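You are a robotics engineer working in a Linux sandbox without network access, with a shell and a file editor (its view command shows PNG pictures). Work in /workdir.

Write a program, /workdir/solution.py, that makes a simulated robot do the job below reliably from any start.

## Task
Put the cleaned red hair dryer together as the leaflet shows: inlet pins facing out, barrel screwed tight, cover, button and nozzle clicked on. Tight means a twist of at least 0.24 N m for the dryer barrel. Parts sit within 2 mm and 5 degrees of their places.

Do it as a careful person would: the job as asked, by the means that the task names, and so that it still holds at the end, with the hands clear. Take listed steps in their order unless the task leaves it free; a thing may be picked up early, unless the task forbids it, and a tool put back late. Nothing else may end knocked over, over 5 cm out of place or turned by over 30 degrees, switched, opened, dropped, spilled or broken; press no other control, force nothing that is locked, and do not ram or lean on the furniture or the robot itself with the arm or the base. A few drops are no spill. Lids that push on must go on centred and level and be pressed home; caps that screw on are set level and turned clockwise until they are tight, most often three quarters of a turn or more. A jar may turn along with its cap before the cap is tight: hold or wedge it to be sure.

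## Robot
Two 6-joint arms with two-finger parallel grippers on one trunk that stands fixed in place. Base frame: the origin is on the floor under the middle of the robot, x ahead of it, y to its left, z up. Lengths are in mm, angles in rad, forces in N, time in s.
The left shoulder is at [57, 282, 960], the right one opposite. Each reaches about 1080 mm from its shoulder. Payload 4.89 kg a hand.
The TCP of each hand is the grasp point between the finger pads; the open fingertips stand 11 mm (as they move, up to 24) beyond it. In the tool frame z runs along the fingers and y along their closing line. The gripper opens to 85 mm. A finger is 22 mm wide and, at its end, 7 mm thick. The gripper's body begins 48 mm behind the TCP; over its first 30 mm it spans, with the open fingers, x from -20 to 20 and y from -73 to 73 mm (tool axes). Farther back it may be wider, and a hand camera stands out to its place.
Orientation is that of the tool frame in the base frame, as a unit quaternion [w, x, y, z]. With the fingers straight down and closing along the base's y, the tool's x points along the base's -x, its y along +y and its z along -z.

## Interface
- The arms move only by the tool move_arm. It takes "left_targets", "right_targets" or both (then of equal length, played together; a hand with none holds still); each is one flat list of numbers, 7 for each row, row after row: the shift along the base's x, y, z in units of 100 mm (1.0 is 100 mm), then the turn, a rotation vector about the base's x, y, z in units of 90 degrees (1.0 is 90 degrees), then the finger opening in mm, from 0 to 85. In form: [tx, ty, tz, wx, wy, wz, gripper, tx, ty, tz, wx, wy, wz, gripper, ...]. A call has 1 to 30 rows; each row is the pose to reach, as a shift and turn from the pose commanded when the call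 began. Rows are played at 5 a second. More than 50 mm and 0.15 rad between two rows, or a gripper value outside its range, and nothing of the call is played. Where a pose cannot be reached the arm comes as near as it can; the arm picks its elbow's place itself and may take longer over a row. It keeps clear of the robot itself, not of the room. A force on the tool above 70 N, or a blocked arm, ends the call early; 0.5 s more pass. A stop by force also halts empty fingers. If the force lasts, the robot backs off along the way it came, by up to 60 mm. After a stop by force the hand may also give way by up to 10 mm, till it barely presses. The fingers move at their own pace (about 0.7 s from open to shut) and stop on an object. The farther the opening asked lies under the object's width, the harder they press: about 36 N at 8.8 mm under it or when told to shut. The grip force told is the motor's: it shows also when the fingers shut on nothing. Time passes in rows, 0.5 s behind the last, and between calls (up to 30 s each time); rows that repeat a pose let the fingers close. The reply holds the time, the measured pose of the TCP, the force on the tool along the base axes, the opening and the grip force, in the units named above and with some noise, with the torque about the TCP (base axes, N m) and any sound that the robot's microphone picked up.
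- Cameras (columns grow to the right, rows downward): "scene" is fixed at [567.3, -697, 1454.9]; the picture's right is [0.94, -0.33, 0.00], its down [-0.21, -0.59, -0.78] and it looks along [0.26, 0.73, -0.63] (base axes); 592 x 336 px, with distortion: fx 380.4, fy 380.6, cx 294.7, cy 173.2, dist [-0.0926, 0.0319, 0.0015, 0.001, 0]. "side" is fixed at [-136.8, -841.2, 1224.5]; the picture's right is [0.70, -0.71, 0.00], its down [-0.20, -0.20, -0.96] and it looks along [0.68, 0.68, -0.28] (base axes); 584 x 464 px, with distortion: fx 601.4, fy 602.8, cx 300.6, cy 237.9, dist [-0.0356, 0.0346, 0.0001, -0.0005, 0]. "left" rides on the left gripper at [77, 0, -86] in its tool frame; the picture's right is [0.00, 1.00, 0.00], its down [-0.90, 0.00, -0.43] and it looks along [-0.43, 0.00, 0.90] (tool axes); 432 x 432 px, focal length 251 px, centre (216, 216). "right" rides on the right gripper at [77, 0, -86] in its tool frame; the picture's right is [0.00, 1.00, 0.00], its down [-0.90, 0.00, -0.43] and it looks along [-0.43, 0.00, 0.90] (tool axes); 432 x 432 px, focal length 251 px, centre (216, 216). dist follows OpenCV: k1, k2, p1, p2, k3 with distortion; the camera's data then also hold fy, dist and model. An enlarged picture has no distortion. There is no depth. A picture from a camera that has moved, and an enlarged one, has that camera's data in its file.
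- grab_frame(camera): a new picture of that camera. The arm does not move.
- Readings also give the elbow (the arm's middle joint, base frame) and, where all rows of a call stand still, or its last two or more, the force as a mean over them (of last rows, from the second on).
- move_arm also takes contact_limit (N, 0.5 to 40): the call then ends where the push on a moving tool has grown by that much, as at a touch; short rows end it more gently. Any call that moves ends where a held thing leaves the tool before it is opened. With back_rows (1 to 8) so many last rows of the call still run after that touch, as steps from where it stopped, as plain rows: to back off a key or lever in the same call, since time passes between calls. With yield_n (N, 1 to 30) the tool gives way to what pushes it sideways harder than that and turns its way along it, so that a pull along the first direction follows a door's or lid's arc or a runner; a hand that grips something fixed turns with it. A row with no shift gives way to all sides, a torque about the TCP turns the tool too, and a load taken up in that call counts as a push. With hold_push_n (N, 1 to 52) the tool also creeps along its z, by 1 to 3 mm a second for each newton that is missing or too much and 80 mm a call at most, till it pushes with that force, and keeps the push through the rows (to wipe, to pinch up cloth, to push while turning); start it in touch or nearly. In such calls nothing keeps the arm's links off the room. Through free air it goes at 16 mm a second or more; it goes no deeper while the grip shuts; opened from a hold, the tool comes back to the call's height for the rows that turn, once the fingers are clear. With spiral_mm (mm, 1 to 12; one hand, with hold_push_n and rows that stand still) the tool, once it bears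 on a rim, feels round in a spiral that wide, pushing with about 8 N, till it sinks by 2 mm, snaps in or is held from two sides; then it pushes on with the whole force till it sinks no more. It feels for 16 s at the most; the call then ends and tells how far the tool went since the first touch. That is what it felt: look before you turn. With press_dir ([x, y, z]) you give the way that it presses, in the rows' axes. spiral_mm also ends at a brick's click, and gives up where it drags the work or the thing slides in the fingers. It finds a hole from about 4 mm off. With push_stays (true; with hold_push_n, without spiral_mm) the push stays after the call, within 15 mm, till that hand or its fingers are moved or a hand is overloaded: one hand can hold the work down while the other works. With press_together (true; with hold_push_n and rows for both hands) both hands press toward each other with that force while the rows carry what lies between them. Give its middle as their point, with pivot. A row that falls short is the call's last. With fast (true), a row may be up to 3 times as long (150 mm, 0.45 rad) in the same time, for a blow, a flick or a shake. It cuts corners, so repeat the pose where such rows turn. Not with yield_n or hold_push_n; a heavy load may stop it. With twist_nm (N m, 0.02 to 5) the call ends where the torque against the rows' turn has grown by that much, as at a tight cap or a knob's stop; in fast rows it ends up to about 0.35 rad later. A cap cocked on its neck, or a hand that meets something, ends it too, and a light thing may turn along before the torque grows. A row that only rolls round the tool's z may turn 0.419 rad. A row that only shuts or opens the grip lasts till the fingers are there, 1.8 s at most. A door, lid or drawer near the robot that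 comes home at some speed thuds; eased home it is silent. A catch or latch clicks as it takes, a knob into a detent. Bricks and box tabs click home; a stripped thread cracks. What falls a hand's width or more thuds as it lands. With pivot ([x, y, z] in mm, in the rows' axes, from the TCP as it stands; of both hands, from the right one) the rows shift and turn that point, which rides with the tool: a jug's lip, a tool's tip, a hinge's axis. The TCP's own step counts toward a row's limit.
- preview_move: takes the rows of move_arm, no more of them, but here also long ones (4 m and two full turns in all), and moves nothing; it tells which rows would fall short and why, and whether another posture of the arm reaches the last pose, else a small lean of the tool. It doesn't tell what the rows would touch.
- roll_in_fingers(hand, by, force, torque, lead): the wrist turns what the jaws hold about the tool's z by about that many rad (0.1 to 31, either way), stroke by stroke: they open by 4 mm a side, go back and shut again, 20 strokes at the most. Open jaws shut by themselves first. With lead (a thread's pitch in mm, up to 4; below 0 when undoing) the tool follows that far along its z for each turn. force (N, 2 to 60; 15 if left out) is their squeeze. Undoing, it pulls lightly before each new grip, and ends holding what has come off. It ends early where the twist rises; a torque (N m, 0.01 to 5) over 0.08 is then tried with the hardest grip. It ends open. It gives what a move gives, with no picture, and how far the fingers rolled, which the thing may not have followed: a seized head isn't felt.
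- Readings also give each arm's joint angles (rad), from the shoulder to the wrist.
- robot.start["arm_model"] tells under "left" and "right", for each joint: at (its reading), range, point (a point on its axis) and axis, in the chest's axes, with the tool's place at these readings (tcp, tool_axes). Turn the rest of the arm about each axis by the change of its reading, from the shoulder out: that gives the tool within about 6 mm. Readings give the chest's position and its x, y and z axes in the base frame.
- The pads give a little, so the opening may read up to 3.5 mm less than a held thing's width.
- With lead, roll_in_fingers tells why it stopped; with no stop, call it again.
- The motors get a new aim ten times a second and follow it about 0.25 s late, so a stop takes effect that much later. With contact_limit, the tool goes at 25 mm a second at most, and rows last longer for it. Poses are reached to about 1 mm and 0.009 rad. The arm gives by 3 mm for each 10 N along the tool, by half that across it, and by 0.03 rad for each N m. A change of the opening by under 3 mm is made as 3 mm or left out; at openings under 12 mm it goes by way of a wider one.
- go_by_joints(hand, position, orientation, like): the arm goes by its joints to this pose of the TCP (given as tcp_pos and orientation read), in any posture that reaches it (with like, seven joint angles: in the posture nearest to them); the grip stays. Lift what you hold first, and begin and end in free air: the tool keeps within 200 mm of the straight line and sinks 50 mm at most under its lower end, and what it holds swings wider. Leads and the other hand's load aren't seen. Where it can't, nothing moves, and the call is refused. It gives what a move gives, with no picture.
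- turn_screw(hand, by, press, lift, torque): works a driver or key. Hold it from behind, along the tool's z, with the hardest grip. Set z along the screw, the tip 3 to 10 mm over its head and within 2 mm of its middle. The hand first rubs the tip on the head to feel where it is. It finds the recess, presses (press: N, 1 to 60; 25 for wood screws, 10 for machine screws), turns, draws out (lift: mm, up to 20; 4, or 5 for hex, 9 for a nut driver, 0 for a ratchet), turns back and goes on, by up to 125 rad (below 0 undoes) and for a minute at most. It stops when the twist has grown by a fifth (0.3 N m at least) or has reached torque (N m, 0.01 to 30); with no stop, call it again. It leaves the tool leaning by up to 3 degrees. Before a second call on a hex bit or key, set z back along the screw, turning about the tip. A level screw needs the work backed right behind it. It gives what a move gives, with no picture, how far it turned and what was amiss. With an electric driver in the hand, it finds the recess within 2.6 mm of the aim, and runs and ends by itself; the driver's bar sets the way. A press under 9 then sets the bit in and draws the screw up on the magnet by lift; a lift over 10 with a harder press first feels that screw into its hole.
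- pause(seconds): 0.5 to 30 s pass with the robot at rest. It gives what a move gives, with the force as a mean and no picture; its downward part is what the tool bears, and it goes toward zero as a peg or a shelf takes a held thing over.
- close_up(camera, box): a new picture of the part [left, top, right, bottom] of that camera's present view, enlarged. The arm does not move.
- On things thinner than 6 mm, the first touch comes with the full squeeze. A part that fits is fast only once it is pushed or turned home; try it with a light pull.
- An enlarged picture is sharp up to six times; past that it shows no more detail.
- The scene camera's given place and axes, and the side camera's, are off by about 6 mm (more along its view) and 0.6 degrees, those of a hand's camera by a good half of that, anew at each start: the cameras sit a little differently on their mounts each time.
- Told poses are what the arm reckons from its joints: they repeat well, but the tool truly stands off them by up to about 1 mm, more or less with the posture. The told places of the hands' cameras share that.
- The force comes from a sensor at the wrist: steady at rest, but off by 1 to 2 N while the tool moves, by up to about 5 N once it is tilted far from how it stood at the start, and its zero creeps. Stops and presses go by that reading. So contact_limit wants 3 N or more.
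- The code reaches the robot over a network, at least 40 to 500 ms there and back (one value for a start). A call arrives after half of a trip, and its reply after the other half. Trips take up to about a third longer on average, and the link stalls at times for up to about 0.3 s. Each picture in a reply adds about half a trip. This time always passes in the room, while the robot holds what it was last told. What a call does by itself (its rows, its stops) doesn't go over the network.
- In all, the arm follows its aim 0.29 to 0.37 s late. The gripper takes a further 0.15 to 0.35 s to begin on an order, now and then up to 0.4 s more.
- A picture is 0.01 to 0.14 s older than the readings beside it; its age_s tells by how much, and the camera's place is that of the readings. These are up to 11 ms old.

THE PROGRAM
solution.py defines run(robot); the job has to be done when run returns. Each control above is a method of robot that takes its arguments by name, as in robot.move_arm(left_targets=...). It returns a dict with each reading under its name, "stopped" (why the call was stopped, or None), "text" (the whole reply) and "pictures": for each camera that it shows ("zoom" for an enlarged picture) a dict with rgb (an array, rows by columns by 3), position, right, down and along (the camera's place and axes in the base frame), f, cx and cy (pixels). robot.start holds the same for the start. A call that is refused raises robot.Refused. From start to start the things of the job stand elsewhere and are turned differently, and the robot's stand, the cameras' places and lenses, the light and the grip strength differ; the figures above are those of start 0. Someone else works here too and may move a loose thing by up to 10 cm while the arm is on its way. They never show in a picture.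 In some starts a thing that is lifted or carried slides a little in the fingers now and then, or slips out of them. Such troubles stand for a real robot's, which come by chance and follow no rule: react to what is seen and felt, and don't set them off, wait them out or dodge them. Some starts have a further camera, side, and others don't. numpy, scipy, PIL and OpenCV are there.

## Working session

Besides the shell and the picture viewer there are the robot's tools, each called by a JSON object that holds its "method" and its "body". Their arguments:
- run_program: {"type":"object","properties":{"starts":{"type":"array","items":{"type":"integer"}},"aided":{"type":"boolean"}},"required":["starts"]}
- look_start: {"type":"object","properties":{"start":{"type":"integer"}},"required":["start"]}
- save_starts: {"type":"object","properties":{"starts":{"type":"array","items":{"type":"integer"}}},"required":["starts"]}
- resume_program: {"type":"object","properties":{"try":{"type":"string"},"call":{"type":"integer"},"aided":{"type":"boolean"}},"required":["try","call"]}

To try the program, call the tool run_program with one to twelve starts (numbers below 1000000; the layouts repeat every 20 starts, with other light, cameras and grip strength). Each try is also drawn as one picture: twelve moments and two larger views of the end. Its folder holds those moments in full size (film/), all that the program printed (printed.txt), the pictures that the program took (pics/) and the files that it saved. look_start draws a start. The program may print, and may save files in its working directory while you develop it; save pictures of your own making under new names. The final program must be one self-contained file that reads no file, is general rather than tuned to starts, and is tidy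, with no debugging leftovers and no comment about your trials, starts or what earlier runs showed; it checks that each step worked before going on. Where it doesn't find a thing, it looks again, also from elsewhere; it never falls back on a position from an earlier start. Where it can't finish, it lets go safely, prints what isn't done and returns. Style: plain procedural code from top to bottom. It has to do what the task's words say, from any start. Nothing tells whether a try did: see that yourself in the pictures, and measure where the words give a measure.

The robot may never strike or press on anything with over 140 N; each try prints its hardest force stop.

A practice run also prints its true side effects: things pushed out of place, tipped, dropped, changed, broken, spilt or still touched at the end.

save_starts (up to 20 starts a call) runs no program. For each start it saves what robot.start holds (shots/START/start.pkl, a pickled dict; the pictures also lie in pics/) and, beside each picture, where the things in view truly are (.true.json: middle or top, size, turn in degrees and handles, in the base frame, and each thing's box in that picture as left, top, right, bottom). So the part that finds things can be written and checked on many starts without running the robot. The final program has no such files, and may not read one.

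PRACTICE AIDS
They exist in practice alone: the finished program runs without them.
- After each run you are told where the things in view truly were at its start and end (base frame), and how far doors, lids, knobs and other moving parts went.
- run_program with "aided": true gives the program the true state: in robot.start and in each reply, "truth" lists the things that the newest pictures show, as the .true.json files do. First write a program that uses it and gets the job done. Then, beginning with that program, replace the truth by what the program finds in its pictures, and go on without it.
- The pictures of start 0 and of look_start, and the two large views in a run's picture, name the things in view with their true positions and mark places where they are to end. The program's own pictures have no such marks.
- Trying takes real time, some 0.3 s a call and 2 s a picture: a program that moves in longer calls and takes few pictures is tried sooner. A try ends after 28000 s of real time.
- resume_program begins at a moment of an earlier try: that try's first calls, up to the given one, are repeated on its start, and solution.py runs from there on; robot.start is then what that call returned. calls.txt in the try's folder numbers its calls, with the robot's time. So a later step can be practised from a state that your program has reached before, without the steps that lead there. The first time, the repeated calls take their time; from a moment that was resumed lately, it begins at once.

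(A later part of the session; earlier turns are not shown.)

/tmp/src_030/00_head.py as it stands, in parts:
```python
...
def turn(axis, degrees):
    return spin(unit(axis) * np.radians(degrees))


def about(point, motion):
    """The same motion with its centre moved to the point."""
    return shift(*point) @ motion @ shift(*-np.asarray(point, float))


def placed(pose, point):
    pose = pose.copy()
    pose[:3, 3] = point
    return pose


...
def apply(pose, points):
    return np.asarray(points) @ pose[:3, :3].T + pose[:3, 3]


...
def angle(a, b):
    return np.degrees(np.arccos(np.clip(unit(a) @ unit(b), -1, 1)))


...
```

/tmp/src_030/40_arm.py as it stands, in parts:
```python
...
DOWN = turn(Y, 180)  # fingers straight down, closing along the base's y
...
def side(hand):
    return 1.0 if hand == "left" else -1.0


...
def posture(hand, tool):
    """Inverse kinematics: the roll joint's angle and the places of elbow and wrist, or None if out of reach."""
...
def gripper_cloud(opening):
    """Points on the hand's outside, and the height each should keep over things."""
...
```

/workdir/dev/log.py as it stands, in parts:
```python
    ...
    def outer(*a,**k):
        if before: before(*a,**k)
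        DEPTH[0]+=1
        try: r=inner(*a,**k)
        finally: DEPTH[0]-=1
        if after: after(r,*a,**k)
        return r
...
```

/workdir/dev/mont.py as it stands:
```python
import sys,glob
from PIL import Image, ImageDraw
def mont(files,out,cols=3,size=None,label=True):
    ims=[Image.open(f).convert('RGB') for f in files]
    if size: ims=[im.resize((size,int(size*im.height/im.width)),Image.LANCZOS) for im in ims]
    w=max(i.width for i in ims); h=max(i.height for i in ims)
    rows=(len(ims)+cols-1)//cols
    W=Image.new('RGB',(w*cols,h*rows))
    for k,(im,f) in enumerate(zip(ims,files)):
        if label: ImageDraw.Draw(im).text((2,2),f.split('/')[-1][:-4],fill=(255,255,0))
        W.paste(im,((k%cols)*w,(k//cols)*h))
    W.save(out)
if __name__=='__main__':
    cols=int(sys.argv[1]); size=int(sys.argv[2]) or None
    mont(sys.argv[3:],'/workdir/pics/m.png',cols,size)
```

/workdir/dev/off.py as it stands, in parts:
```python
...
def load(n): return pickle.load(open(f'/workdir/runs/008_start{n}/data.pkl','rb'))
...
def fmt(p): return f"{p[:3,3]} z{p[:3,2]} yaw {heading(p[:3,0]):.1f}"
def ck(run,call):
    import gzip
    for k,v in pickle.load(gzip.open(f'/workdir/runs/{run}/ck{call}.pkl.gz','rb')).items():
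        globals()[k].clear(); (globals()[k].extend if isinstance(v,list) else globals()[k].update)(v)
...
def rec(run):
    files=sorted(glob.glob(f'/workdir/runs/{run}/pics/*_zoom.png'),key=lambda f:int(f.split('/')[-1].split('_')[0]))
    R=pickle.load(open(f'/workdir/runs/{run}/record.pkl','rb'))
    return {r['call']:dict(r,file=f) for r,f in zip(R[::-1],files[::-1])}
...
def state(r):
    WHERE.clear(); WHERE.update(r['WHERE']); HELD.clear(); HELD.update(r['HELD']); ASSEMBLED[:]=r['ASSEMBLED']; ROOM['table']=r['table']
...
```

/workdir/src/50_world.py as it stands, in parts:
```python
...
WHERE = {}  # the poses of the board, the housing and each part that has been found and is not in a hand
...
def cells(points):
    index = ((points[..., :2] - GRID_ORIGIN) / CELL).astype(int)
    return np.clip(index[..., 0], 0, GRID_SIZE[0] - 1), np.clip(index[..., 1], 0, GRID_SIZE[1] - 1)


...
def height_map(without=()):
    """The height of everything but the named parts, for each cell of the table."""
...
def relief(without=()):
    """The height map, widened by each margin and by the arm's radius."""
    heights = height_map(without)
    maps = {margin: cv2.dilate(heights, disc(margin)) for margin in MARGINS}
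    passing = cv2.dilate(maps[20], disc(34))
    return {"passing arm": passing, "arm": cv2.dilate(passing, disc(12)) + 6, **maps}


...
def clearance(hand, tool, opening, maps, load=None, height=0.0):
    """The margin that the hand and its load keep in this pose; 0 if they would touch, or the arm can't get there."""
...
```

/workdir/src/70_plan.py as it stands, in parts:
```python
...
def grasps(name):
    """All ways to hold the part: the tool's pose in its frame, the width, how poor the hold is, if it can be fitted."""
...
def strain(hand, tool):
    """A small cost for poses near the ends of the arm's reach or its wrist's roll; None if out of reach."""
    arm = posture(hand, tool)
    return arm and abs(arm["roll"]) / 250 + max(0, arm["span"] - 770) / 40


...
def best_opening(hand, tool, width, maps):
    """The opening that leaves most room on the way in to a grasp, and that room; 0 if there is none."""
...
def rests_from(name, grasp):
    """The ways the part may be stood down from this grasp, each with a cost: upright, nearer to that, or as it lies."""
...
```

{"method": "run_program", "body": {"starts": [300,301,302,303,308,309,310,312]}}

```text
start 300: the program ran to its end; ended at 1181 s after 498 calls; force stops 0; side effects: none; picture: runs/033_start300/film.png
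truly, at the start (base frame, mm): lint filter middle [691.0, 144.0, 747.0], turned 92.0 degrees; hair guard middle [809.0, 409.0, 757.0], turned 178.0 degrees; fan wheel middle [981.0, 462.0, 757.0], turned -42.0 degrees; dryer motor middle [905.0, 330.0, 770.0], turned -90.0 degrees; heater coil middle [883.0, 234.0, 785.0], turned -38.0 degrees; heat sleeve middle [918.0, 162.0, 787.0], turned -173.0 degrees; front grille middle [905.0, -12.0, 762.0], turned -90.0 degrees; heat switch middle [709.0, -111.0, 758.0], turned 39.0 degrees; fan switch middle [854.0, -57.0, 770.0], turned 0.0 degrees; cord inlet middle [850.0, -152.0, 765.0], turned 100.0 degrees; dryer barrel middle [913.0, 80.0, 803.0], turned -90.0 degrees; dryer nozzle middle [913.0, -103.0, 785.0], turned -90.0 degrees; handle cover middle [862.0, -263.0, 755.0], turned 26.0 degrees; cool button middle [697.0, -253.0, 746.0], turned 98.0 degrees; dryer housing middle [790.0, 111.0, 781.0], turned -90.0 degrees; dryer board middle [845.0, 125.0, 759.0], turned -90.0 degrees
truly, at the end (base frame, mm): lint filter middle [791.0, 175.0, 763.0], turned 91.0 degrees; hair guard middle [791.0, 175.0, 776.0], turned 165.0 degrees; fan wheel middle [791.0, 175.0, 792.0], turned -34.0 degrees; dryer motor middle [790.0, 175.0, 822.0], turned -90.0 degrees; heater coil middle [789.0, 175.0, 845.0], turned -30.0 degrees; heat sleeve middle [790.0, 175.0, 847.0], turned -133.0 degrees; front grille middle [790.0, 175.0, 906.0], turned -90.0 degrees; heat switch middle [791.0, 95.0, 782.0], turned -90.0 degrees; fan switch middle [791.0, 64.0, 782.0], turned 90.0 degrees; cord inlet middle [791.0, 29.0, 777.0], turned -90.0 degrees; dryer barrel middle [791.0, 175.0, 851.0], turned 125.0 degrees; dryer nozzle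 middle [791.0, 175.0, 923.0], turned -89.0 degrees; handle cover middle [791.0, 73.0, 792.0], turned -90.0 degrees; cool button middle [791.0, 118.0, 800.0], turned 111.0 degrees
The hair dryer is put together.

start 301: the program ran to its end; ended at 1103 s after 511 calls; force stops 0; side effects: none; picture: runs/033_start301/film.png
truly, at the start (base frame, mm): lint filter middle [812.0, 268.0, 759.0], turned 89.0 degrees; hair guard middle [767.0, 409.0, 757.0], turned -106.0 degrees; fan wheel middle [967.0, 421.0, 760.0], turned 154.0 degrees; dryer motor middle [905.0, 280.0, 770.0], turned -90.0 degrees; heater coil middle [884.0, 199.0, 785.0], turned 149.0 degrees; heat sleeve middle [909.0, 107.0, 787.0], turned -11.0 degrees; front grille middle [945.0, -69.0, 762.0], turned 158.0 degrees; heat switch middle [857.0, -306.0, 758.0], turned 151.0 degrees; fan switch middle [685.0, -138.0, 758.0], turned 64.0 degrees; cord inlet middle [946.0, -240.0, 765.0], turned -1.0 degrees; dryer barrel middle [913.0, 30.0, 803.0], turned -90.0 degrees; dryer nozzle middle [913.0, -153.0, 785.0], turned -90.0 degrees; handle cover middle [814.0, -139.0, 761.0], turned -77.0 degrees; cool button middle [840.0, -226.0, 758.0], turned -48.0 degrees; dryer housing middle [790.0, 61.0, 781.0], turned -90.0 degrees
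truly, at the end (base frame, mm): lint filter middle [791.0, 125.0, 763.0], turned 90.0 degrees; hair guard middle [790.0, 125.0, 776.0], turned -117.0 degrees; fan wheel middle [790.0, 125.0, 792.0], turned 156.0 degrees; dryer motor middle [790.0, 125.0, 822.0], turned -119.0 degrees; heater coil middle [790.0, 125.0, 845.0], turned 151.0 degrees; heat sleeve middle [790.0, 125.0, 847.0], turned 36.0 degrees; front grille middle [790.0, 125.0, 906.0], turned 173.0 degrees; heat switch middle [791.0, 45.0, 782.0], turned -90.0 degrees; fan switch middle [791.0, 13.0, 782.0], turned 90.0 degrees; cord inlet middle [791.0, -22.0, 777.0], turned -90.0 degrees; dryer barrel middle [790.0, 125.0, 851.0], turned 113.0 degrees; dryer nozzle middle [790.0, 125.0, 923.0], turned 91.0 degrees; handle cover middle [790.0, 23.0, 792.0], turned -90.0 degrees; cool button middle [790.0, 68.0, 800.0], turned -49.0 degrees
The hair dryer is put together.

start 302: the program ran to its end; ended at 1166 s after 514 calls; force stops 0; side effects: none; picture: runs/033_start302/film.png
truly, at the start (base frame, mm): lint filter middle [723.0, 174.0, 757.0], turned -115.0 degrees; hair guard middle [810.0, 318.0, 757.0], turned 2.0 degrees; fan wheel middle [873.0, 395.0, 757.0], turned -84.0 degrees; dryer motor middle [909.0, 243.0, 770.0], turned 100.0 degrees; heater coil middle [857.0, 156.0, 785.0], turned -175.0 degrees; heat sleeve middle [881.0, 77.0, 787.0], turned -176.0 degrees; front grille middle [905.0, -112.0, 762.0], turned -90.0 degrees; heat switch middle [760.0, -150.0, 770.0], turned -90.0 degrees; fan switch middle [697.0, -180.0, 758.0], turned -3.0 degrees; cord inlet middle [721.0, -354.0, 753.0], turned 126.0 degrees; dryer barrel middle [913.0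, -20.0, 803.0], turned -90.0 degrees; dryer nozzle middle [846.0, -376.0, 773.0], turned 80.0 degrees; handle cover middle [825.0, -220.0, 761.0], turned -90.0 degrees; cool button middle [938.0, -315.0, 758.0], turned 18.0 degrees; dryer housing middle [790.0, 11.0, 781.0], turned -90.0 degrees
truly, at the end (base frame, mm): lint filter middle [790.0, 75.0, 763.0], turned -119.0 degrees; hair guard middle [789.0, 75.0, 776.0], turned 2.0 degrees; fan wheel middle [789.0, 75.0, 792.0], turned -174.0 degrees; dryer motor middle [789.0, 75.0, 822.0], turned 99.0 degrees; heater coil middle [789.0, 75.0, 845.0], turned -165.0 degrees; heat sleeve middle [789.0, 75.0, 847.0], turned -165.0 degrees; front grille middle [790.0, 75.0, 906.0], turned -99.0 degrees; heat switch middle [790.0, -5.0, 783.0], turned -90.0 degrees; fan switch middle [791.0, -37.0, 782.0], turned 90.0 degrees; cord inlet middle [790.0, -72.0, 777.0], turned -90.0 degrees; dryer barrel middle [790.0, 75.0, 851.0], turned 129.0 degrees; dryer nozzle middle [790.0, 75.0, 923.0], turned 90.0 degrees; handle cover middle [790.0, -27.0, 792.0], turned -90.0 degrees; cool button middle [790.0, 18.0, 800.0], turned 23.0 degrees
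the right arm was stopped: stopped in row 16 (right hand): the held thing left the tool; the commanded pose is
The hair dryer is put together.

start 303: the program ran to its end; ended at 1762 s after 911 calls; force stops 0; side effects: none; picture: runs/033_start303/film.png
truly, at the start (base frame, mm): lint filter middle [749.0, 198.0, 759.0], turned -93.0 degrees; hair guard middle [786.0, 370.0, 757.0], turned 105.0 degrees; fan wheel middle [881.0, 365.0, 762.0], turned 5.0 degrees; dryer motor middle [883.0, 227.0, 770.0], turned 89.0 degrees; heater coil middle [843.0, 152.0, 785.0], turned 71.0 degrees; heat sleeve middle [902.0, 96.0, 787.0], turned -90.0 degrees; front grille middle [905.0, -112.0, 762.0], turned -90.0 degrees; heat switch middle [888.0, -174.0, 770.0], turned 160.0 degrees; fan switch middle [812.0, -204.0, 770.0], turned -76.0 degrees; cord inlet middle [811.0, -351.0, 753.0], turned -76.0 degrees; dryer barrel middle [913.0, -20.0, 803.0], turned -90.0 degrees; dryer nozzle middle [1035.0, -282.0, 762.0], turned -78.0 degrees; handle cover middle [681.0, -241.0, 749.0], turned -112.0 degrees; cool button middle [868.0, -278.0, 758.0], turned 138.0 degrees; dryer housing middle [790.0, 11.0, 781.0], turned -90.0 degrees; dryer board middle [845.0, 25.0, 759.0], turned -90.0 degrees
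truly, at the end (base frame, mm): lint filter middle [790.0, 75.0, 763.0], turned -91.0 degrees; hair guard middle [790.0, 75.0, 776.0], turned 94.0 degrees; fan wheel middle [790.0, 75.0, 792.0], turned 1.0 degrees; dryer motor middle [789.0, 75.0, 822.0], turned 91.0 degrees; heater coil middle [789.0, 75.0, 845.0], turned 75.0 degrees; heat sleeve middle [789.0, 75.0, 847.0], turned -89.0 degrees; front grille middle [790.0, 75.0, 906.0], turned -89.0 degrees; heat switch middle [791.0, -5.0, 782.0], turned -90.0 degrees; fan switch middle [791.0, -37.0, 782.0], turned 90.0 degrees; cord inlet middle [791.0, -72.0, 777.0], turned -90.0 degrees; dryer barrel middle [790.0, 75.0, 851.0], turned 111.0 degrees; dryer nozzle middle [1066.0, -239.0, 762.0], turned -72.0 degrees; handle cover middle [790.0, -27.0, 792.0], turned -90.0 degrees; cool button middle [790.0, 18.0, 800.0], turned 141.0 degrees
the right arm was stopped: stopped in row 11 (right hand): the held thing left the tool; the commanded pose is
the left arm was stopped: stopped in row 5 (left hand): the held thing left the tool; the commanded pose is no
the right arm was stopped: stopped in row 5 (right hand): the held thing left the tool; the commanded pose is
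the fingers have no way to take the dryer nozzle
the fingers have no way to take the dryer nozzle
the fingers have no way to take the dryer nozzle
the fingers have no way to take the dryer nozzle
the fingers have no way to take the dryer nozzle
the fingers have no way to take the dryer nozzle
the fingers have no way to take the dryer nozzle
the fingers have no way to take the dryer nozzle
the fingers have no way to take the dryer nozzle
the fingers have no way to take the dryer nozzle
Not done: dryer nozzle

start 308: the program ran to its end; ended at 1150 s after 512 calls; force stops 0; side effects: none; picture: runs/033_start308/film.png
truly, at the start (base frame, mm): lint filter middle [700.0, 162.0, 747.0], turned 11.0 degrees; hair guard middle [772.0, 456.0, 757.0], turned 153.0 degrees; fan wheel middle [899.0, 457.0, 762.0], turned 80.0 degrees; dryer motor middle [945.0, 300.0, 770.0], turned -168.0 degrees; heater coil middle [864.0, 237.0, 785.0], turned -161.0 degrees; heat sleeve middle [885.0, 161.0, 787.0], turned 160.0 degrees; front grille middle [929.0, -37.0, 762.0], turned 106.0 degrees; heat switch middle [914.0, -271.0, 758.0], turned -23.0 degrees; fan switch middle [857.0, -102.0, 770.0], turned 32.0 degrees; cord inlet middle [833.0, -165.0, 765.0], turned 136.0 degrees; dryer barrel middle [913.0, 80.0, 803.0], turned -90.0 degrees; dryer nozzle middle [689.0, -139.0, 773.0], turned -95.0 degrees; handle cover middle [842.0, -262.0, 757.0], turned -68.0 degrees; cool button middle [926.0, -132.0, 758.0], turned -156.0 degrees; dryer housing middle [790.0, 111.0, 781.0], turned -90.0 degrees
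truly, at the end (base frame, mm): lint filter middle [791.0, 175.0, 763.0], turned 10.0 degrees; hair guard middle [791.0, 176.0, 776.0], turned 149.0 degrees; fan wheel middle [791.0, 175.0, 792.0], turned 67.0 degrees; dryer motor middle [790.0, 176.0, 822.0], turned -176.0 degrees; heater coil middle [791.0, 175.0, 845.0], turned -149.0 degrees; heat sleeve middle [790.0, 175.0, 847.0], turned -174.0 degrees; front grille middle [791.0, 175.0, 906.0], turned 118.0 degrees; heat switch middle [791.0, 96.0, 782.0], turned 90.0 degrees; fan switch middle [791.0, 64.0, 782.0], turned 90.0 degrees; cord inlet middle [791.0, 29.0, 777.0], turned -90.0 degrees; dryer barrel middle [791.0, 175.0, 851.0], turned 121.0 degrees; dryer nozzle middle [791.0, 175.0, 923.0], turned -90.0 degrees; handle cover middle [791.0, 73.0, 792.0], turned -90.0 degrees; cool button middle [791.0, 118.0, 800.0], turned -123.0 degrees
the hair guard is no longer under the fingers
The hair dryer is put together.

start 309: the program ran to its end; ended at 1143 s after 538 calls; force stops 0; side effects: none; picture: runs/033_start309/film.png
truly, at the start (base frame, mm): lint filter middle [790.0, 195.0, 759.0], turned -90.0 degrees; hair guard middle [798.0, 364.0, 757.0], turned 94.0 degrees; fan wheel middle [961.0, 405.0, 750.0], turned -119.0 degrees; dryer motor middle [905.0, 230.0, 770.0], turned -90.0 degrees; heater coil middle [953.0, 101.0, 785.0], turned -1.0 degrees; heat sleeve middle [880.0, 65.0, 787.0], turned 153.0 degrees; front grille middle [905.0, -112.0, 762.0], turned -90.0 degrees; heat switch middle [1007.0, -250.0, 758.0], turned 65.0 degrees; fan switch middle [951.0, -244.0, 770.0], turned -76.0 degrees; cord inlet middle [774.0, -310.0, 765.0],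 turned -55.0 degrees; dryer barrel middle [913.0, -20.0, 803.0], turned -90.0 degrees; dryer nozzle middle [864.0, -372.0, 773.0], turned 2.0 degrees; handle cover middle [664.0, -185.0, 749.0], turned 157.0 degrees; cool button middle [720.0, -273.0, 746.0], turned 33.0 degrees; dryer housing middle [790.0, 11.0, 781.0], turned -90.0 degrees; yellow t-shirt middle [853.0, -535.0, 775.0], its own corners (two of the hem, then the upper outer ends) [[773.0, -529.0, 742.0], [852.0, -510.0, 741.0], [870.0, -634.0, 741.0], [793.0, -462.0, 743.0]], the middle of its top edge [946.0, -587.0, 742.0], 18% lying open
truly, at the end (base frame, mm): lint filter middle [791.0, 75.0, 763.0], turned -90.0 degrees; hair guard middle [791.0, 75.0, 776.0], turned 80.0 degrees; fan wheel middle [790.0, 75.0, 792.0], turned -156.0 degrees; dryer motor middle [791.0, 74.0, 822.0], turned -90.0 degrees; heater coil middle [791.0, 75.0, 845.0], turned 0.0 degrees; heat sleeve middle [790.0, 75.0, 847.0], turned 166.0 degrees; front grille middle [791.0, 75.0, 906.0], turned -89.0 degrees; heat switch middle [791.0, -5.0, 782.0], turned 90.0 degrees; fan switch middle [791.0, -37.0, 782.0], turned 90.0 degrees; cord inlet middle [790.0, -72.0, 777.0], turned -90.0 degrees; dryer barrel middle [791.0, 75.0, 851.0], turned 114.0 degrees; dryer nozzle middle [791.0, 75.0, 923.0], turned 90.0 degrees; handle cover middle [790.0, -27.0, 792.0], turned -91.0 degrees; cool button middle [791.0, 18.0, 800.0], turned 67.0 degrees
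The hair dryer is put together.

start 310: the program ran to its end; ended at 1107 s after 535 calls; force stops 0; side effects: none; picture: runs/033_start310/film.png
truly, at the start (base frame, mm): lint filter middle [805.0, 267.0, 759.0], turned -132.0 degrees; hair guard middle [781.0, 422.0, 757.0], turned -90.0 degrees; fan wheel middle [971.0, 490.0, 757.0], turned -50.0 degrees; dryer motor middle [905.0, 330.0, 770.0], turned -90.0 degrees; heater coil middle [947.0, 211.0, 785.0], turned 149.0 degrees; heat sleeve middle [689.0, 128.0, 775.0], turned -55.0 degrees; front grille middle [905.0, -12.0, 762.0], turned -90.0 degrees; heat switch middle [823.0, -94.0, 770.0], turned 11.0 degrees; fan switch middle [841.0, -45.0, 770.0], turned -159.0 degrees; cord inlet middle [891.0, -136.0, 765.0], turned -145.0 degrees; dryer barrel middle [892.0, 87.0, 784.0], turned -164.0 degrees; dryer nozzle middle [824.0, -278.0, 773.0], turned -131.0 degrees; handle cover middle [912.0, -271.0, 757.0], turned -80.0 degrees; cool button middle [935.0, -130.0, 758.0], turned 14.0 degrees; dryer housing middle [790.0, 111.0, 781.0], turned -90.0 degrees; dryer board middle [845.0, 125.0, 759.0], turned -90.0 degrees
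truly, at the end (base frame, mm): lint filter middle [791.0, 175.0, 763.0], turned -160.0 degrees; hair guard middle [790.0, 175.0, 776.0], turned -101.0 degrees; fan wheel middle [791.0, 175.0, 792.0], turned -87.0 degrees; dryer motor middle [791.0, 175.0, 822.0], turned -96.0 degrees; heater coil middle [790.0, 175.0, 845.0], turned 134.0 degrees; heat sleeve middle [790.0, 175.0, 847.0], turned -53.0 degrees; front grille middle [791.0, 175.0, 906.0], turned -72.0 degrees; heat switch middle [790.0, 94.0, 782.0], turned 90.0 degrees; fan switch middle [790.0, 63.0, 782.0], turned -90.0 degrees; cord inlet middle [790.0, 28.0, 777.0], turned -90.0 degrees; dryer barrel middle [791.0, 175.0, 851.0], turned 148.0 degrees; dryer nozzle middle [791.0, 175.0, 923.0], turned -89.0 degrees; handle cover middle [790.0, 73.0, 792.0], turned -90.0 degrees; cool button middle [790.0, 118.0, 800.0], turned 61.0 degrees
The hair dryer is put together.

start 312: the program ran to its end; ended at 1287 s after 529 calls; force stops 0; side effects: none; picture: runs/033_start312/film.png
truly, at the start (base frame, mm): lint filter middle [742.0, 296.0, 759.0], turned -24.0 degrees; hair guard middle [767.0, 400.0, 757.0], turned -178.0 degrees; fan wheel middle [875.0, 436.0, 762.0], turned -157.0 degrees; dryer motor middle [932.0, 296.0, 770.0], turned -20.0 degrees; heater coil middle [830.0, 311.0, 785.0], turned -144.0 degrees; heat sleeve middle [685.0, 95.0, 775.0], turned -158.0 degrees; front grille middle [906.0, -33.0, 762.0], turned -164.0 degrees; heat switch middle [670.0, -121.0, 758.0], turned -149.0 degrees; fan switch middle [976.0, -252.0, 758.0], turned -82.0 degrees; cord inlet middle [694.0, -239.0, 753.0], turned 82.0 degrees; dryer barrel middle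 [882.0, 64.0, 784.0], turned -121.0 degrees; dryer nozzle middle [1002.0, -185.0, 773.0], turned -163.0 degrees; handle cover middle [810.0, -269.0, 757.0], turned -82.0 degrees; cool button middle [864.0, -192.0, 758.0], turned 156.0 degrees; dryer housing middle [790.0, 111.0, 781.0], turned -90.0 degrees; yellow t-shirt middle [853.0, -435.0, 775.0], its own corners (two of the hem, then the upper outer ends) [[773.0, -429.0, 742.0], [852.0, -410.0, 741.0], [870.0, -534.0, 741.0], [793.0, -362.0, 743.0]], the middle of its top edge [946.0, -487.0, 742.0], 18% lying open
truly, at the end (base frame, mm): lint filter middle [791.0, 175.0, 763.0], turned -25.0 degrees; hair guard middle [790.0, 175.0, 776.0], turned 162.0 degrees; fan wheel middle [791.0, 175.0, 792.0], turned -166.0 degrees; dryer motor middle [790.0, 175.0, 822.0], turned -18.0 degrees; heater coil middle [790.0, 176.0, 845.0], turned -150.0 degrees; heat sleeve middle [790.0, 175.0, 847.0], turned -154.0 degrees; front grille middle [790.0, 175.0, 906.0], turned -154.0 degrees; heat switch middle [791.0, 95.0, 782.0], turned 90.0 degrees; fan switch middle [791.0, 64.0, 782.0], turned -90.0 degrees; cord inlet middle [791.0, 29.0, 777.0], turned -90.0 degrees; dryer barrel middle [790.0, 175.0, 851.0], turned 139.0 degrees; dryer nozzle middle [791.0, 175.0, 923.0], turned 90.0 degrees; handle cover middle [791.0, 73.0, 792.0], turned -90.0 degrees; cool button middle [790.0, 118.0, 800.0], turned 161.0 degrees
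the dryer barrel is no longer under the fingers
The hair dryer is put together.
```

```bash
cd /workdir; grep -n -A34 "== dryer nozzle" runs/033_start303/log.txt | head -44 | cut -c1-190; ls runs/033_start303 | grep -E "ck|nozzle" | tail -52 | tr '\n' ' '
```

```text
211:504  1168 == dryer nozzle
212-509  1180  pose dryer nozzle [1006.9 -287.7  777.8] z[ 0.85  0.17 -0.5 ] y102.7 0.52
213-509  1180  take dryer nozzle right w 56.4 open 70.4 tool [1014.7 -285.8  782.1] z[ 0.34  0.05 -0.94] y-166.6 rest 120 cost 17.5
214-512  1190   take sees [1007.  -287.7  777.6] z[ 0.85  0.17 -0.49] y102.6 0.59
215-514  1195   feel 4.0 short 0.3  F [ 0.4 -0.3  0.3]
216-516  1199  stand down
217-517  1199   held [9.1 0.1 1.6] z[-0.64 -0.01  0.77] y90.5 moved [-0.3  0.1  0.1] 0.6 sure 0.46 w 55.9
218-518  1203     ! move_arm stopped in row 5 (right hand): the held thing left the tool; the commanded pose is now the measured one heard None
219-the right arm was stopped: stopped in row 5 (right hand): the held thing left the tool; the commanded pose is now the measured one
220-518  1203 empty right True 47.5
221-520  1206 survey 1
222-552  1238 search dryer nozzle [1083.9 -229.9  780.2] z[-0.82 -0.31 -0.49] y-68.6 0.58 
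223:552  1238 == dryer nozzle
224-556  1257  pose dryer nozzle [1088.  -229.6  778.2] z[-0.8  -0.29 -0.52] y-69.6 0.69
225-556  1257  drag dryer nozzle ('right', '[1061.3 -234.8  823.2] z[ 0.5   0.   -0.87] y180.0', array([-30.,   0.,   0.]))
226-558  1266  feel 4.0 short 5.4  F [0.3 0.  0.9]
227:560  1271 == dryer nozzle
228-565  1279  pose dryer nozzle [1093.5 -230.9  776.7] z[-0.83 -0.27 -0.49] y-71.8 0.62
229-565  1279  drag dryer nozzle None
230-the fingers have no way to take the dryer nozzle
231-565  1279 empty right False 85.2
232-567  1285 survey 3
233:599  1318 == dryer nozzle
234-603  1330  pose dryer nozzle [1093.6 -230.5  776.7] z[-0.83 -0.27 -0.48] y-71.6 0.72
235-603  1330  drag dryer nozzle None
236-the fingers have no way to take the dryer nozzle
237-603  1330 empty right False 85.2
238-605  1336 survey 4
239:637  1368 == dryer nozzle
240-641  1381  pose dryer nozzle [1093.2 -230.8  777.8] z[-0.82 -0.26 -0.51] y-72.0 0.75
241-641  1381  drag dryer nozzle None
242-the fingers have no way to take the dryer nozzle
243-641  1381 empty right False 85.2
244-643  1386 survey 5
245:675  1421 == dryer nozzle
246-679  1432  pose dryer nozzle [1093.3 -230.6  777.3] z[-0.83 -0.26 -0.5 ] y-72.7 0.72
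247-679  1432  drag dryer nozzle None
248-the fingers have no way to take the dryer nozzle
249-679  1432 empty right False 85.2
250-681  1438 survey 6
251:713  1472 == dryer nozzle
252-717  1486  pose dryer nozzle [1093.1 -231.   777.6] z[-0.82 -0.26 -0.51] y-72.4 0.75
253-717  1486  drag dryer nozzle None
254-the fingers have no way to take the dryer nozzle
ck137.pkl.gz ck162.pkl.gz ck186.pkl.gz ck217.pkl.gz ck242.pkl.gz ck267.pkl.gz ck291.pkl.gz ck314.pkl.gz ck337.pkl.gz ck385.pkl.gz ck406.pkl.gz ck451.pkl.gz ck482.pkl.gz ck504.pkl.gz ck52.pkl.gz ck552.pkl.gz ck560.pkl.gz ck599.pkl.gz ck637.pkl.gz ck675.pkl.gz ck713.pkl.gz ck751.pkl.gz ck789.pkl.gz ck827.pkl.gz ck85.pkl.gz ck865.pkl.gz ck903.pkl.gz o507_look_dryer_nozzle.jpg o509_look_dryer_nozzle.jpg o517_held_dryer_nozzle.jpg o554_look_dryer_nozzle.jpg o556_look_dryer_nozzle.jpg o563_look_dryer_nozzle.jpg o565_look_dryer_nozzle.jpg o601_look_dryer_nozzle.jpg o603_look_dryer_nozzle.jpg o639_look_dryer_nozzle.jpg o641_look_dryer_nozzle.jpg o677_look_dryer_nozzle.jpg o679_look_dryer_nozzle.jpg o715_look_dryer_nozzle.jpg o717_look_dryer_nozzle.jpg o753_look_dryer_nozzle.jpg o755_look_dryer_nozzle.jpg o791_look_dryer_nozzle.jpg o793_look_dryer_nozzle.jpg o829_look_dryer_nozzle.jpg o831_look_dryer_nozzle.jpg o867_look_dryer_nozzle.jpg o869_look_dryer_nozzle.jpg o905_look_dryer_nozzle.jpg o907_look_dryer_nozzle.jpg 
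```

View /workdir/runs/033_start303/film.png

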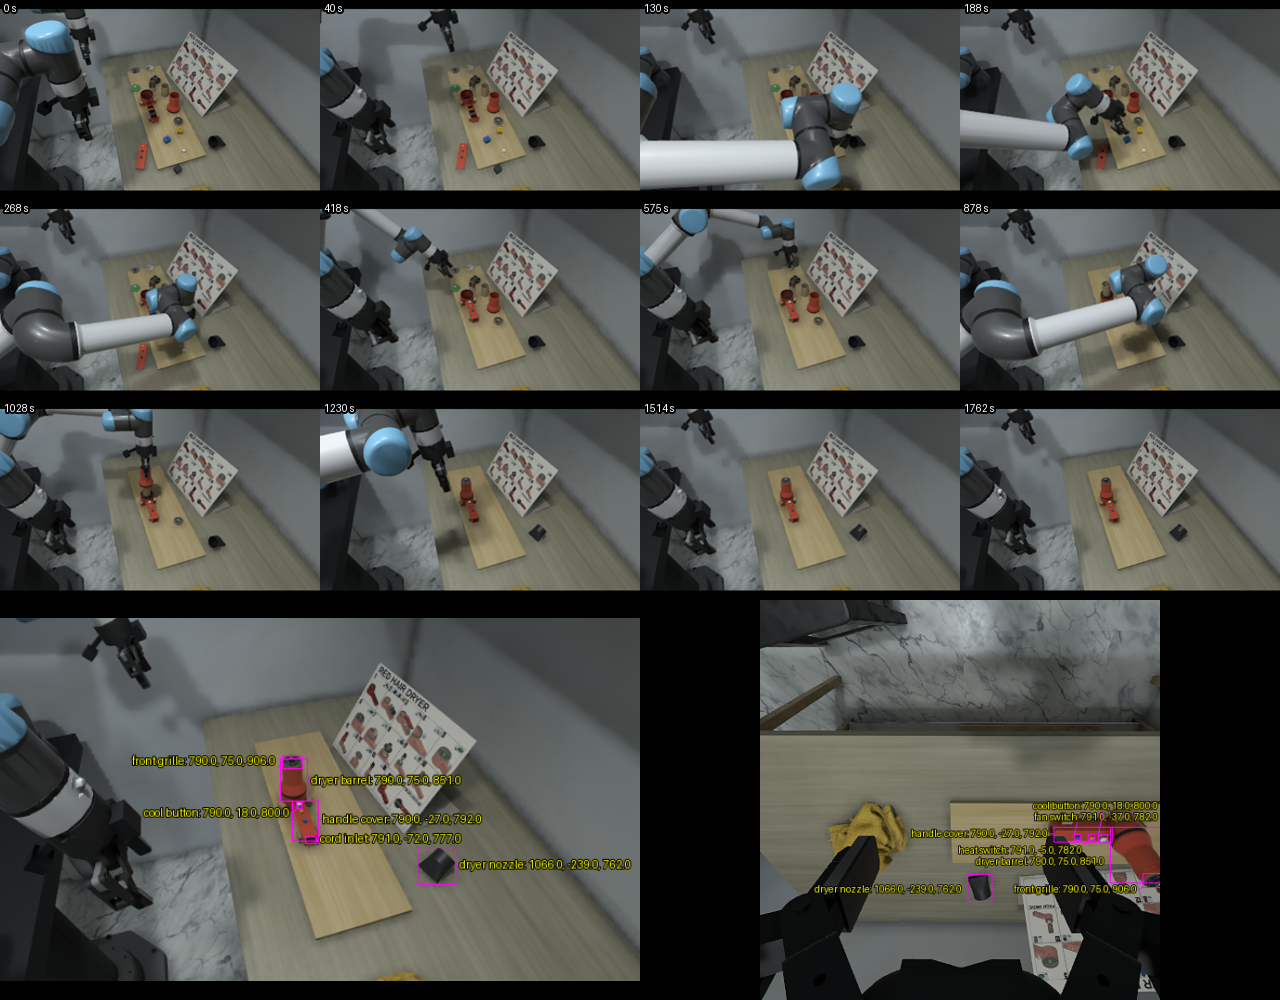

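```bash
cd /workdir; cat > /tmp/t23.py <<'E'
exec(open('dev/off.py').read())
R=rec('033_start303'); ck('033_start303',552); state(R[565]); n='dryer nozzle'
print(fmt(WHERE[n]), fmt(WHERE['sheet']))
maps=relief([n]); seen=set()
for g in grasps(n):
  for skew in (0,6,-6):
    tool=WHERE[n]@g['pose']@about(g['reach']*Z,turn(X,skew))
    if tool[2,2]>-0.3 or abs(tool[2,1])>0.5: continue
    e=strain('right',tool)
    if e is not None and skew==0: print(g['width'],fmt(tool),round(e,2),clearance('right',tool,g['width'],maps),best_opening('right',tool,g['width'],maps),[(c,round(angle((r@g['pose'])[:3,2],-Z))) for c,r in rests_from(n,g)])
print()
for lean in range(0,70,10):
    print(lean,[max([r for r in range(880,1200,5) if posture('right',placed(turn(Y,-lean)@DOWN,(60+r,-420,z)))]) for z in (760,800,850,900)])
E
python3 /tmp/t23.py | cut -c1-220 | head -60; sed -n 557,562p runs/033_start303/calls.txt
```

```text
[1058.05 -229.64  778.22] z[-0.8  -0.29 -0.52] yaw -69.6 [1010.56   91.71  744.94] z[0.03 0.02 1.  ] yaw 7.4
56.4 [1041.03 -236.01  781.19] z[ 0.48  0.19 -0.86] yaw 19.9 0.86 0 (0, 0) [(0, 90), (5.666666666666667, 70), (5.666666666666667, 110), (16, 31)]
56.4 [1041.03 -236.01  781.19] z[ 0.48  0.19 -0.86] yaw -160.1 0.27 0 (0, 0) [(0, 90), (5.666666666666667, 110), (5.666666666666667, 70), (16, 31)]
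56.4 [1039.1  -236.77  784.61] z[ 0.48  0.19 -0.86] yaw 19.9 0.8 0 (0, 0) [(0, 90), (5.666666666666667, 70), (5.666666666666667, 110), (16, 31)]
56.4 [1039.1  -236.77  784.61] z[ 0.48  0.19 -0.86] yaw -160.1 0.22 0 (0, 0) [(0, 90), (5.666666666666667, 110), (5.666666666666667, 70), (16, 31)]
56.4 [1039.45 -236.58  779.96] z[ 0.61  0.24 -0.75] yaw -160.3 0.06 0 (0, 0) [(0, 80), (5.666666666666667, 100), (5.666666666666667, 60), (16, 41)]
56.4 [1036.99 -237.53  782.97] z[ 0.61  0.24 -0.75] yaw -160.3 0.06 0 (0, 0) [(0, 80), (5.666666666666667, 100), (5.666666666666667, 60), (16, 41)]
56.4 [1038.09 -237.06  778.45] z[ 0.73  0.28 -0.63] yaw -160.6 0.05 0 (0, 0) [(0, 70), (5.666666666666667, 90), (5.666666666666667, 50), (16, 51)]
56.4 [1035.18 -238.18  780.96] z[ 0.73  0.28 -0.63] yaw -160.6 0.05 0 (0, 0) [(0, 70), (5.666666666666667, 90), (5.666666666666667, 50), (16, 51)]
56.4 [1036.99 -237.44  776.72] z[ 0.82  0.31 -0.48] yaw -161.1 0.04 0 (0, 0) [(0, 60), (5.666666666666667, 80), (5.666666666666667, 40), (16, 61)]
56.4 [1033.71 -238.68  778.65] z[ 0.82  0.31 -0.48] yaw -161.1 0.04 0 (0, 0) [(0, 60), (5.666666666666667, 80), (5.666666666666667, 40), (16, 61)]
56.4 [1036.19 -237.7   774.82] z[ 0.89  0.33 -0.32] yaw -162.0 0.03 0 (0, 0) [(0, 50), (5.666666666666667, 70), (5.666666666666667, 30), (16, 71)]
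56.4 [1032.65 -239.04  776.1 ] z[ 0.89  0.33 -0.32] yaw -162.0 0.03 0 (0, 0) [(0, 50), (5.666666666666667, 70), (5.666666666666667, 30), (16, 71)]
66 [1010.19 -247.    751.51] z[ 0.33  0.14 -0.93] yaw 20.1 0.8 0 (0, 0) [(0, 100), (5.666666666666667, 80), (5.666666666666667, 120), (16, 21)]
66 [1010.19 -247.    751.51] z[ 0.33  0.14 -0.93] yaw -159.9 0.23 0 (0, 0) [(0, 100), (5.666666666666667, 120), (5.666666666666667, 80), (16, 21)]
66 [1008.18 -247.83  757.11] z[ 0.33  0.14 -0.93] yaw 20.1 0.74 0 (0, 0) [(0, 100), (5.666666666666667, 80), (5.666666666666667, 120), (16, 21)]
66 [1008.18 -247.83  757.11] z[ 0.33  0.14 -0.93] yaw -159.9 0.17 0 (0, 0) [(0, 100), (5.666666666666667, 120), (5.666666666666667, 80), (16, 21)]
66 [1009.66 -247.2   751.24] z[ 0.48  0.19 -0.86] yaw 19.9 0.65 0 (0, 0) [(0, 90), (5.666666666666667, 70), (5.666666666666667, 110), (16, 31)]
66 [1009.66 -247.2   751.24] z[ 0.48  0.19 -0.86] yaw -160.1 0.07 0 (0, 0) [(0, 90), (5.666666666666667, 110), (5.666666666666667, 70), (16, 31)]
66 [1006.77 -248.35  756.37] z[ 0.48  0.19 -0.86] yaw 19.9 0.65 0 (0, 0) [(0, 90), (5.666666666666667, 70), (5.666666666666667, 110), (16, 31)]
66 [1006.77 -248.35  756.37] z[ 0.48  0.19 -0.86] yaw -160.1 0.07 0 (0, 0) [(0, 90), (5.666666666666667, 110), (5.666666666666667, 70), (16, 31)]
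66 [1009.19 -247.37  750.87] z[ 0.61  0.24 -0.75] yaw -160.3 0.06 0 (0, 0) [(0, 80), (5.666666666666667, 100), (5.666666666666667, 60), (16, 41)]
66 [1005.5  -248.8   755.38] z[ 0.61  0.24 -0.75] yaw -160.3 0.07 0 (0, 0) [(0, 80), (5.666666666666667, 100), (5.666666666666667, 60), (16, 41)]
66 [1008.78 -247.51  750.42] z[ 0.73  0.28 -0.63] yaw -160.6 0.06 0 (0, 0) [(0, 70), (5.666666666666667, 90), (5.666666666666667, 50), (16, 51)]
66 [1004.41 -249.19  754.18] z[ 0.73  0.28 -0.63] yaw -160.6 0.06 0 (0, 0) [(0, 70), (5.666666666666667, 90), (5.666666666666667, 50), (16, 51)]
66 [1008.45 -247.63  749.9 ] z[ 0.82  0.31 -0.48] yaw -161.1 0.04 0 (0, 0) [(0, 60), (5.666666666666667, 80), (5.666666666666667, 40), (16, 61)]
66 [1003.54 -249.49  752.79] z[ 0.82  0.31 -0.48] yaw -161.1 0.04 0 (0, 0) [(0, 60), (5.666666666666667, 80), (5.666666666666667, 40), (16, 61)]
66 [1008.21 -247.71  749.33] z[ 0.89  0.33 -0.32] yaw -162.0 0.03 0 (0, 0) [(0, 50), (5.666666666666667, 70), (5.666666666666667, 30), (16, 71)]
66 [1002.9  -249.71  751.26] z[ 0.89  0.33 -0.32] yaw -162.0 0.03 0 (0, 0) [(0, 50), (5.666666666666667, 70), (5.666666666666667, 30), (16, 71)]

0 [915, 910, 905, 895]
10 [955, 955, 950, 940]
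20 [995, 995, 990, 980]
30 [1025, 1025, 1025, 1020]
40 [1045, 1050, 1050, 1045]
50 [1060, 1065, 1065, 1065]
60 [1060, 1065, 1075, 1075]
557 1262.8 s move_arm
558 1266.3 s move_arm
559 1268.8 s move_arm
560 1270.6 s move_arm
561 1272.2 s move_arm
562 1273.7 s move_arm
```

```bash
cd /workdir; cat > /tmp/t23.py <<'E'
exec(open('dev/off.py').read())
R=rec('033_start303'); ck('033_start303',552); n='dryer nozzle'
state(R[601])
print(fmt(WHERE[n]), fmt(WHERE['sheet']))
maps=relief([n]); seen=set()
for g in grasps(n):
    tool=WHERE[n]@g['pose']
    if tool[2,2]>-0.3 or abs(tool[2,1])>0.5: continue
    arm=posture('right',tool)
    if arm:
        cloud,keep=gripper_cloud(round(g['width'])); P=apply(tool,cloud)-np.outer(keep,Z); d=P[:,2]-maps[2][cells(P)]; k=d.argmin()
        print(g['width'],fmt(tool),'arm',(arm['joints'][:,2]-76-maps['arm'][cells(arm['joints'])]).min().round(),'hand',d[k].round(),cloud[k],P[k].round())
H=height_map([n]); im=cv2.applyColorMap(np.clip((H-690)*1.1,0,255).astype(np.uint8),cv2.COLORMAP_TURBO); cv2.imwrite('pics/m.png',im[::-1,::-1][:450])
E
python3 /tmp/t23.py | cut -c1-220 | head -40
```

```text
[1093.54 -230.88  776.69] z[-0.83 -0.27 -0.49] yaw -71.8 [1010.56   91.71  744.94] z[0.03 0.02 1.  ] yaw 7.4
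56.4 [1074.76 -237.09  779.05] z[ 0.6   0.21 -0.77] yaw -162.4 arm -67.0 hand 17.0 [  8.25 -34.7   20.05] [1092. -268.  757.]
56.4 [1072.36 -237.93  782.14] z[ 0.6   0.21 -0.77] yaw -162.4 arm -64.0 hand 20.0 [  8.25 -34.7   20.05] [1089. -269.  760.]
56.4 [1073.34 -237.54  777.59] z[ 0.72  0.25 -0.65] yaw -162.7 arm -111.0 hand -7.0 [103. -16. -83.] [ 955. -293.  745.]
56.4 [1070.46 -238.52  780.19] z[ 0.72  0.25 -0.65] yaw -162.7 arm -108.0 hand -4.0 [103. -16. -83.] [ 952. -294.  748.]
56.4 [1072.18 -237.9   775.9 ] z[ 0.82  0.28 -0.51] yaw -163.1 arm -158.0 hand -31.0 [103. -16. -83.] [ 959. -291.  721.]
56.4 [1068.92 -239.    777.93] z[ 0.82  0.28 -0.51] yaw -163.1 arm -156.0 hand -29.0 [103. -16. -83.] [ 956. -292.  723.]
56.4 [1071.32 -238.15  774.02] z[ 0.89  0.3  -0.35] yaw -163.8 arm -206.0 hand -53.0 [103.   0. -83.] [ 963. -273.  699.]
56.4 [1067.76 -239.34  775.42] z[ 0.89  0.3  -0.35] yaw -163.8 arm -204.0 hand -52.0 [103.  -8. -83.] [ 962. -282.  700.]
66 [1043.77 -246.9   751.33] z[ 0.46  0.16 -0.87] yaw -162.2 arm -57.0 hand -9.0 [  8.25 -39.7   17.59] [1057. -284.  731.]
66 [1041.   -247.89  756.55] z[ 0.46  0.16 -0.87] yaw -162.2 arm -52.0 hand -4.0 [  8.25 -39.7   17.59] [1055. -285.  736.]
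66 [1043.28 -247.06  750.97] z[ 0.6   0.21 -0.77] yaw -162.4 arm -95.0 hand -10.0 [103. -16. -83.] [ 923. -304.  741.]
66 [1039.68 -248.31  755.61] z[ 0.6   0.21 -0.77] yaw -162.4 arm -91.0 hand -6.0 [103. -16. -83.] [ 919. -305.  746.]
66 [1042.86 -247.19  750.53] z[ 0.72  0.25 -0.65] yaw -162.7 arm -138.0 hand -34.0 [103. -16. -83.] [ 924. -303.  718.]
66 [1038.54 -248.66  754.44] z[ 0.72  0.25 -0.65] yaw -162.7 arm -134.0 hand -30.0 [103. -16. -83.] [ 920. -304.  722.]
66 [1042.51 -247.3   750.03] z[ 0.82  0.28 -0.51] yaw -163.1 arm -183.0 hand -57.0 [103. -16. -83.] [ 930. -301.  695.]
66 [1037.62 -248.95  753.08] z[ 0.82  0.28 -0.51] yaw -163.1 arm -180.0 hand -54.0 [103. -16. -83.] [ 925. -302.  698.]
66 [1042.25 -247.38  749.46] z[ 0.89  0.3  -0.35] yaw -163.8 arm -230.0 hand -78.0 [103. -16. -83.] [ 939. -297.  674.]
66 [1036.92 -249.16  751.57] z[ 0.89  0.3  -0.35] yaw -163.8 arm -228.0 hand -76.0 [103. -16. -83.] [ 933. -299.  676.]
```

View /workdir/pics/m.png

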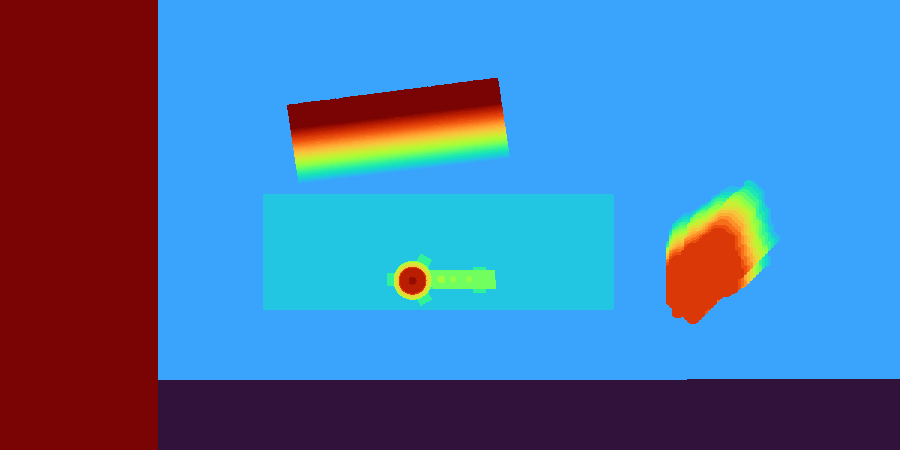

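```bash
cd /workdir; python3 - <<'E'
import json,glob
seen=set()
for f in sorted(glob.glob('shots/*/pics/*.true.json')):
    t=json.load(open(f)); t=t.get('things',t) if isinstance(t,dict) else t
    for x in t:
        if 'shirt' in x['name']:
            s=str({k:v for k,v in x.items() if k in('centre','size','top')})
            if s not in seen: seen.add(s); print(f,s)
E
python3 - <<'E'
from PIL import Image
import glob
print(glob.glob('/workdir/shots/*/pics/*side.png')[:8])
E
```

```text
shots/13/pics/000_left.true.json {'centre': [853.0, -535.0, 775.0]}
shots/17/pics/000_left.true.json {'centre': [853.0, -485.0, 775.0]}
shots/208/pics/000_left.true.json {'centre': [853.0, -435.0, 775.0]}
['/workdir/shots/219/pics/000_side.png', '/workdir/shots/3/pics/000_side.png', '/workdir/shots/212/pics/000_side.png', '/workdir/shots/8/pics/000_side.png', '/workdir/shots/5/pics/000_side.png', '/workdir/shots/17/pics/000_side.png', '/workdir/shots/202/pics/000_side.png', '/workdir/shots/204/pics/000_side.png']
```

```bash
cd /workdir; python3 - <<'E'
import json
t=json.load(open('shots/13/pics/000_left.true.json')); t=t.get('things',t) if isinstance(t,dict) else t
print([x for x in t if 'shirt' in x['name']])
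E
python3 dev/mont.py 2 600 shots/3/pics/000_side.png shots/8/pics/000_side.png shots/8/pics/000_scene.png shots/13/pics/000_right.png
```

```text
[{'name': 'yellow t-shirt', 'centre': [853.0, -535.0, 775.0], 'corners': [[863.0, -648.0, 750.0], [961.0, -594.0, 744.0], [875.0, -445.0, 752.0], [744.0, -466.0, 743.0]], 'top_z': 869.0, 'own_corners': [[773.0, -529.0, 742.0], [852.0, -510.0, 741.0], [870.0, -634.0, 741.0], [793.0, -462.0, 743.0]], 'lies_open': 0.18, 'neck': [946.0, -587.0, 742.0]}]
```

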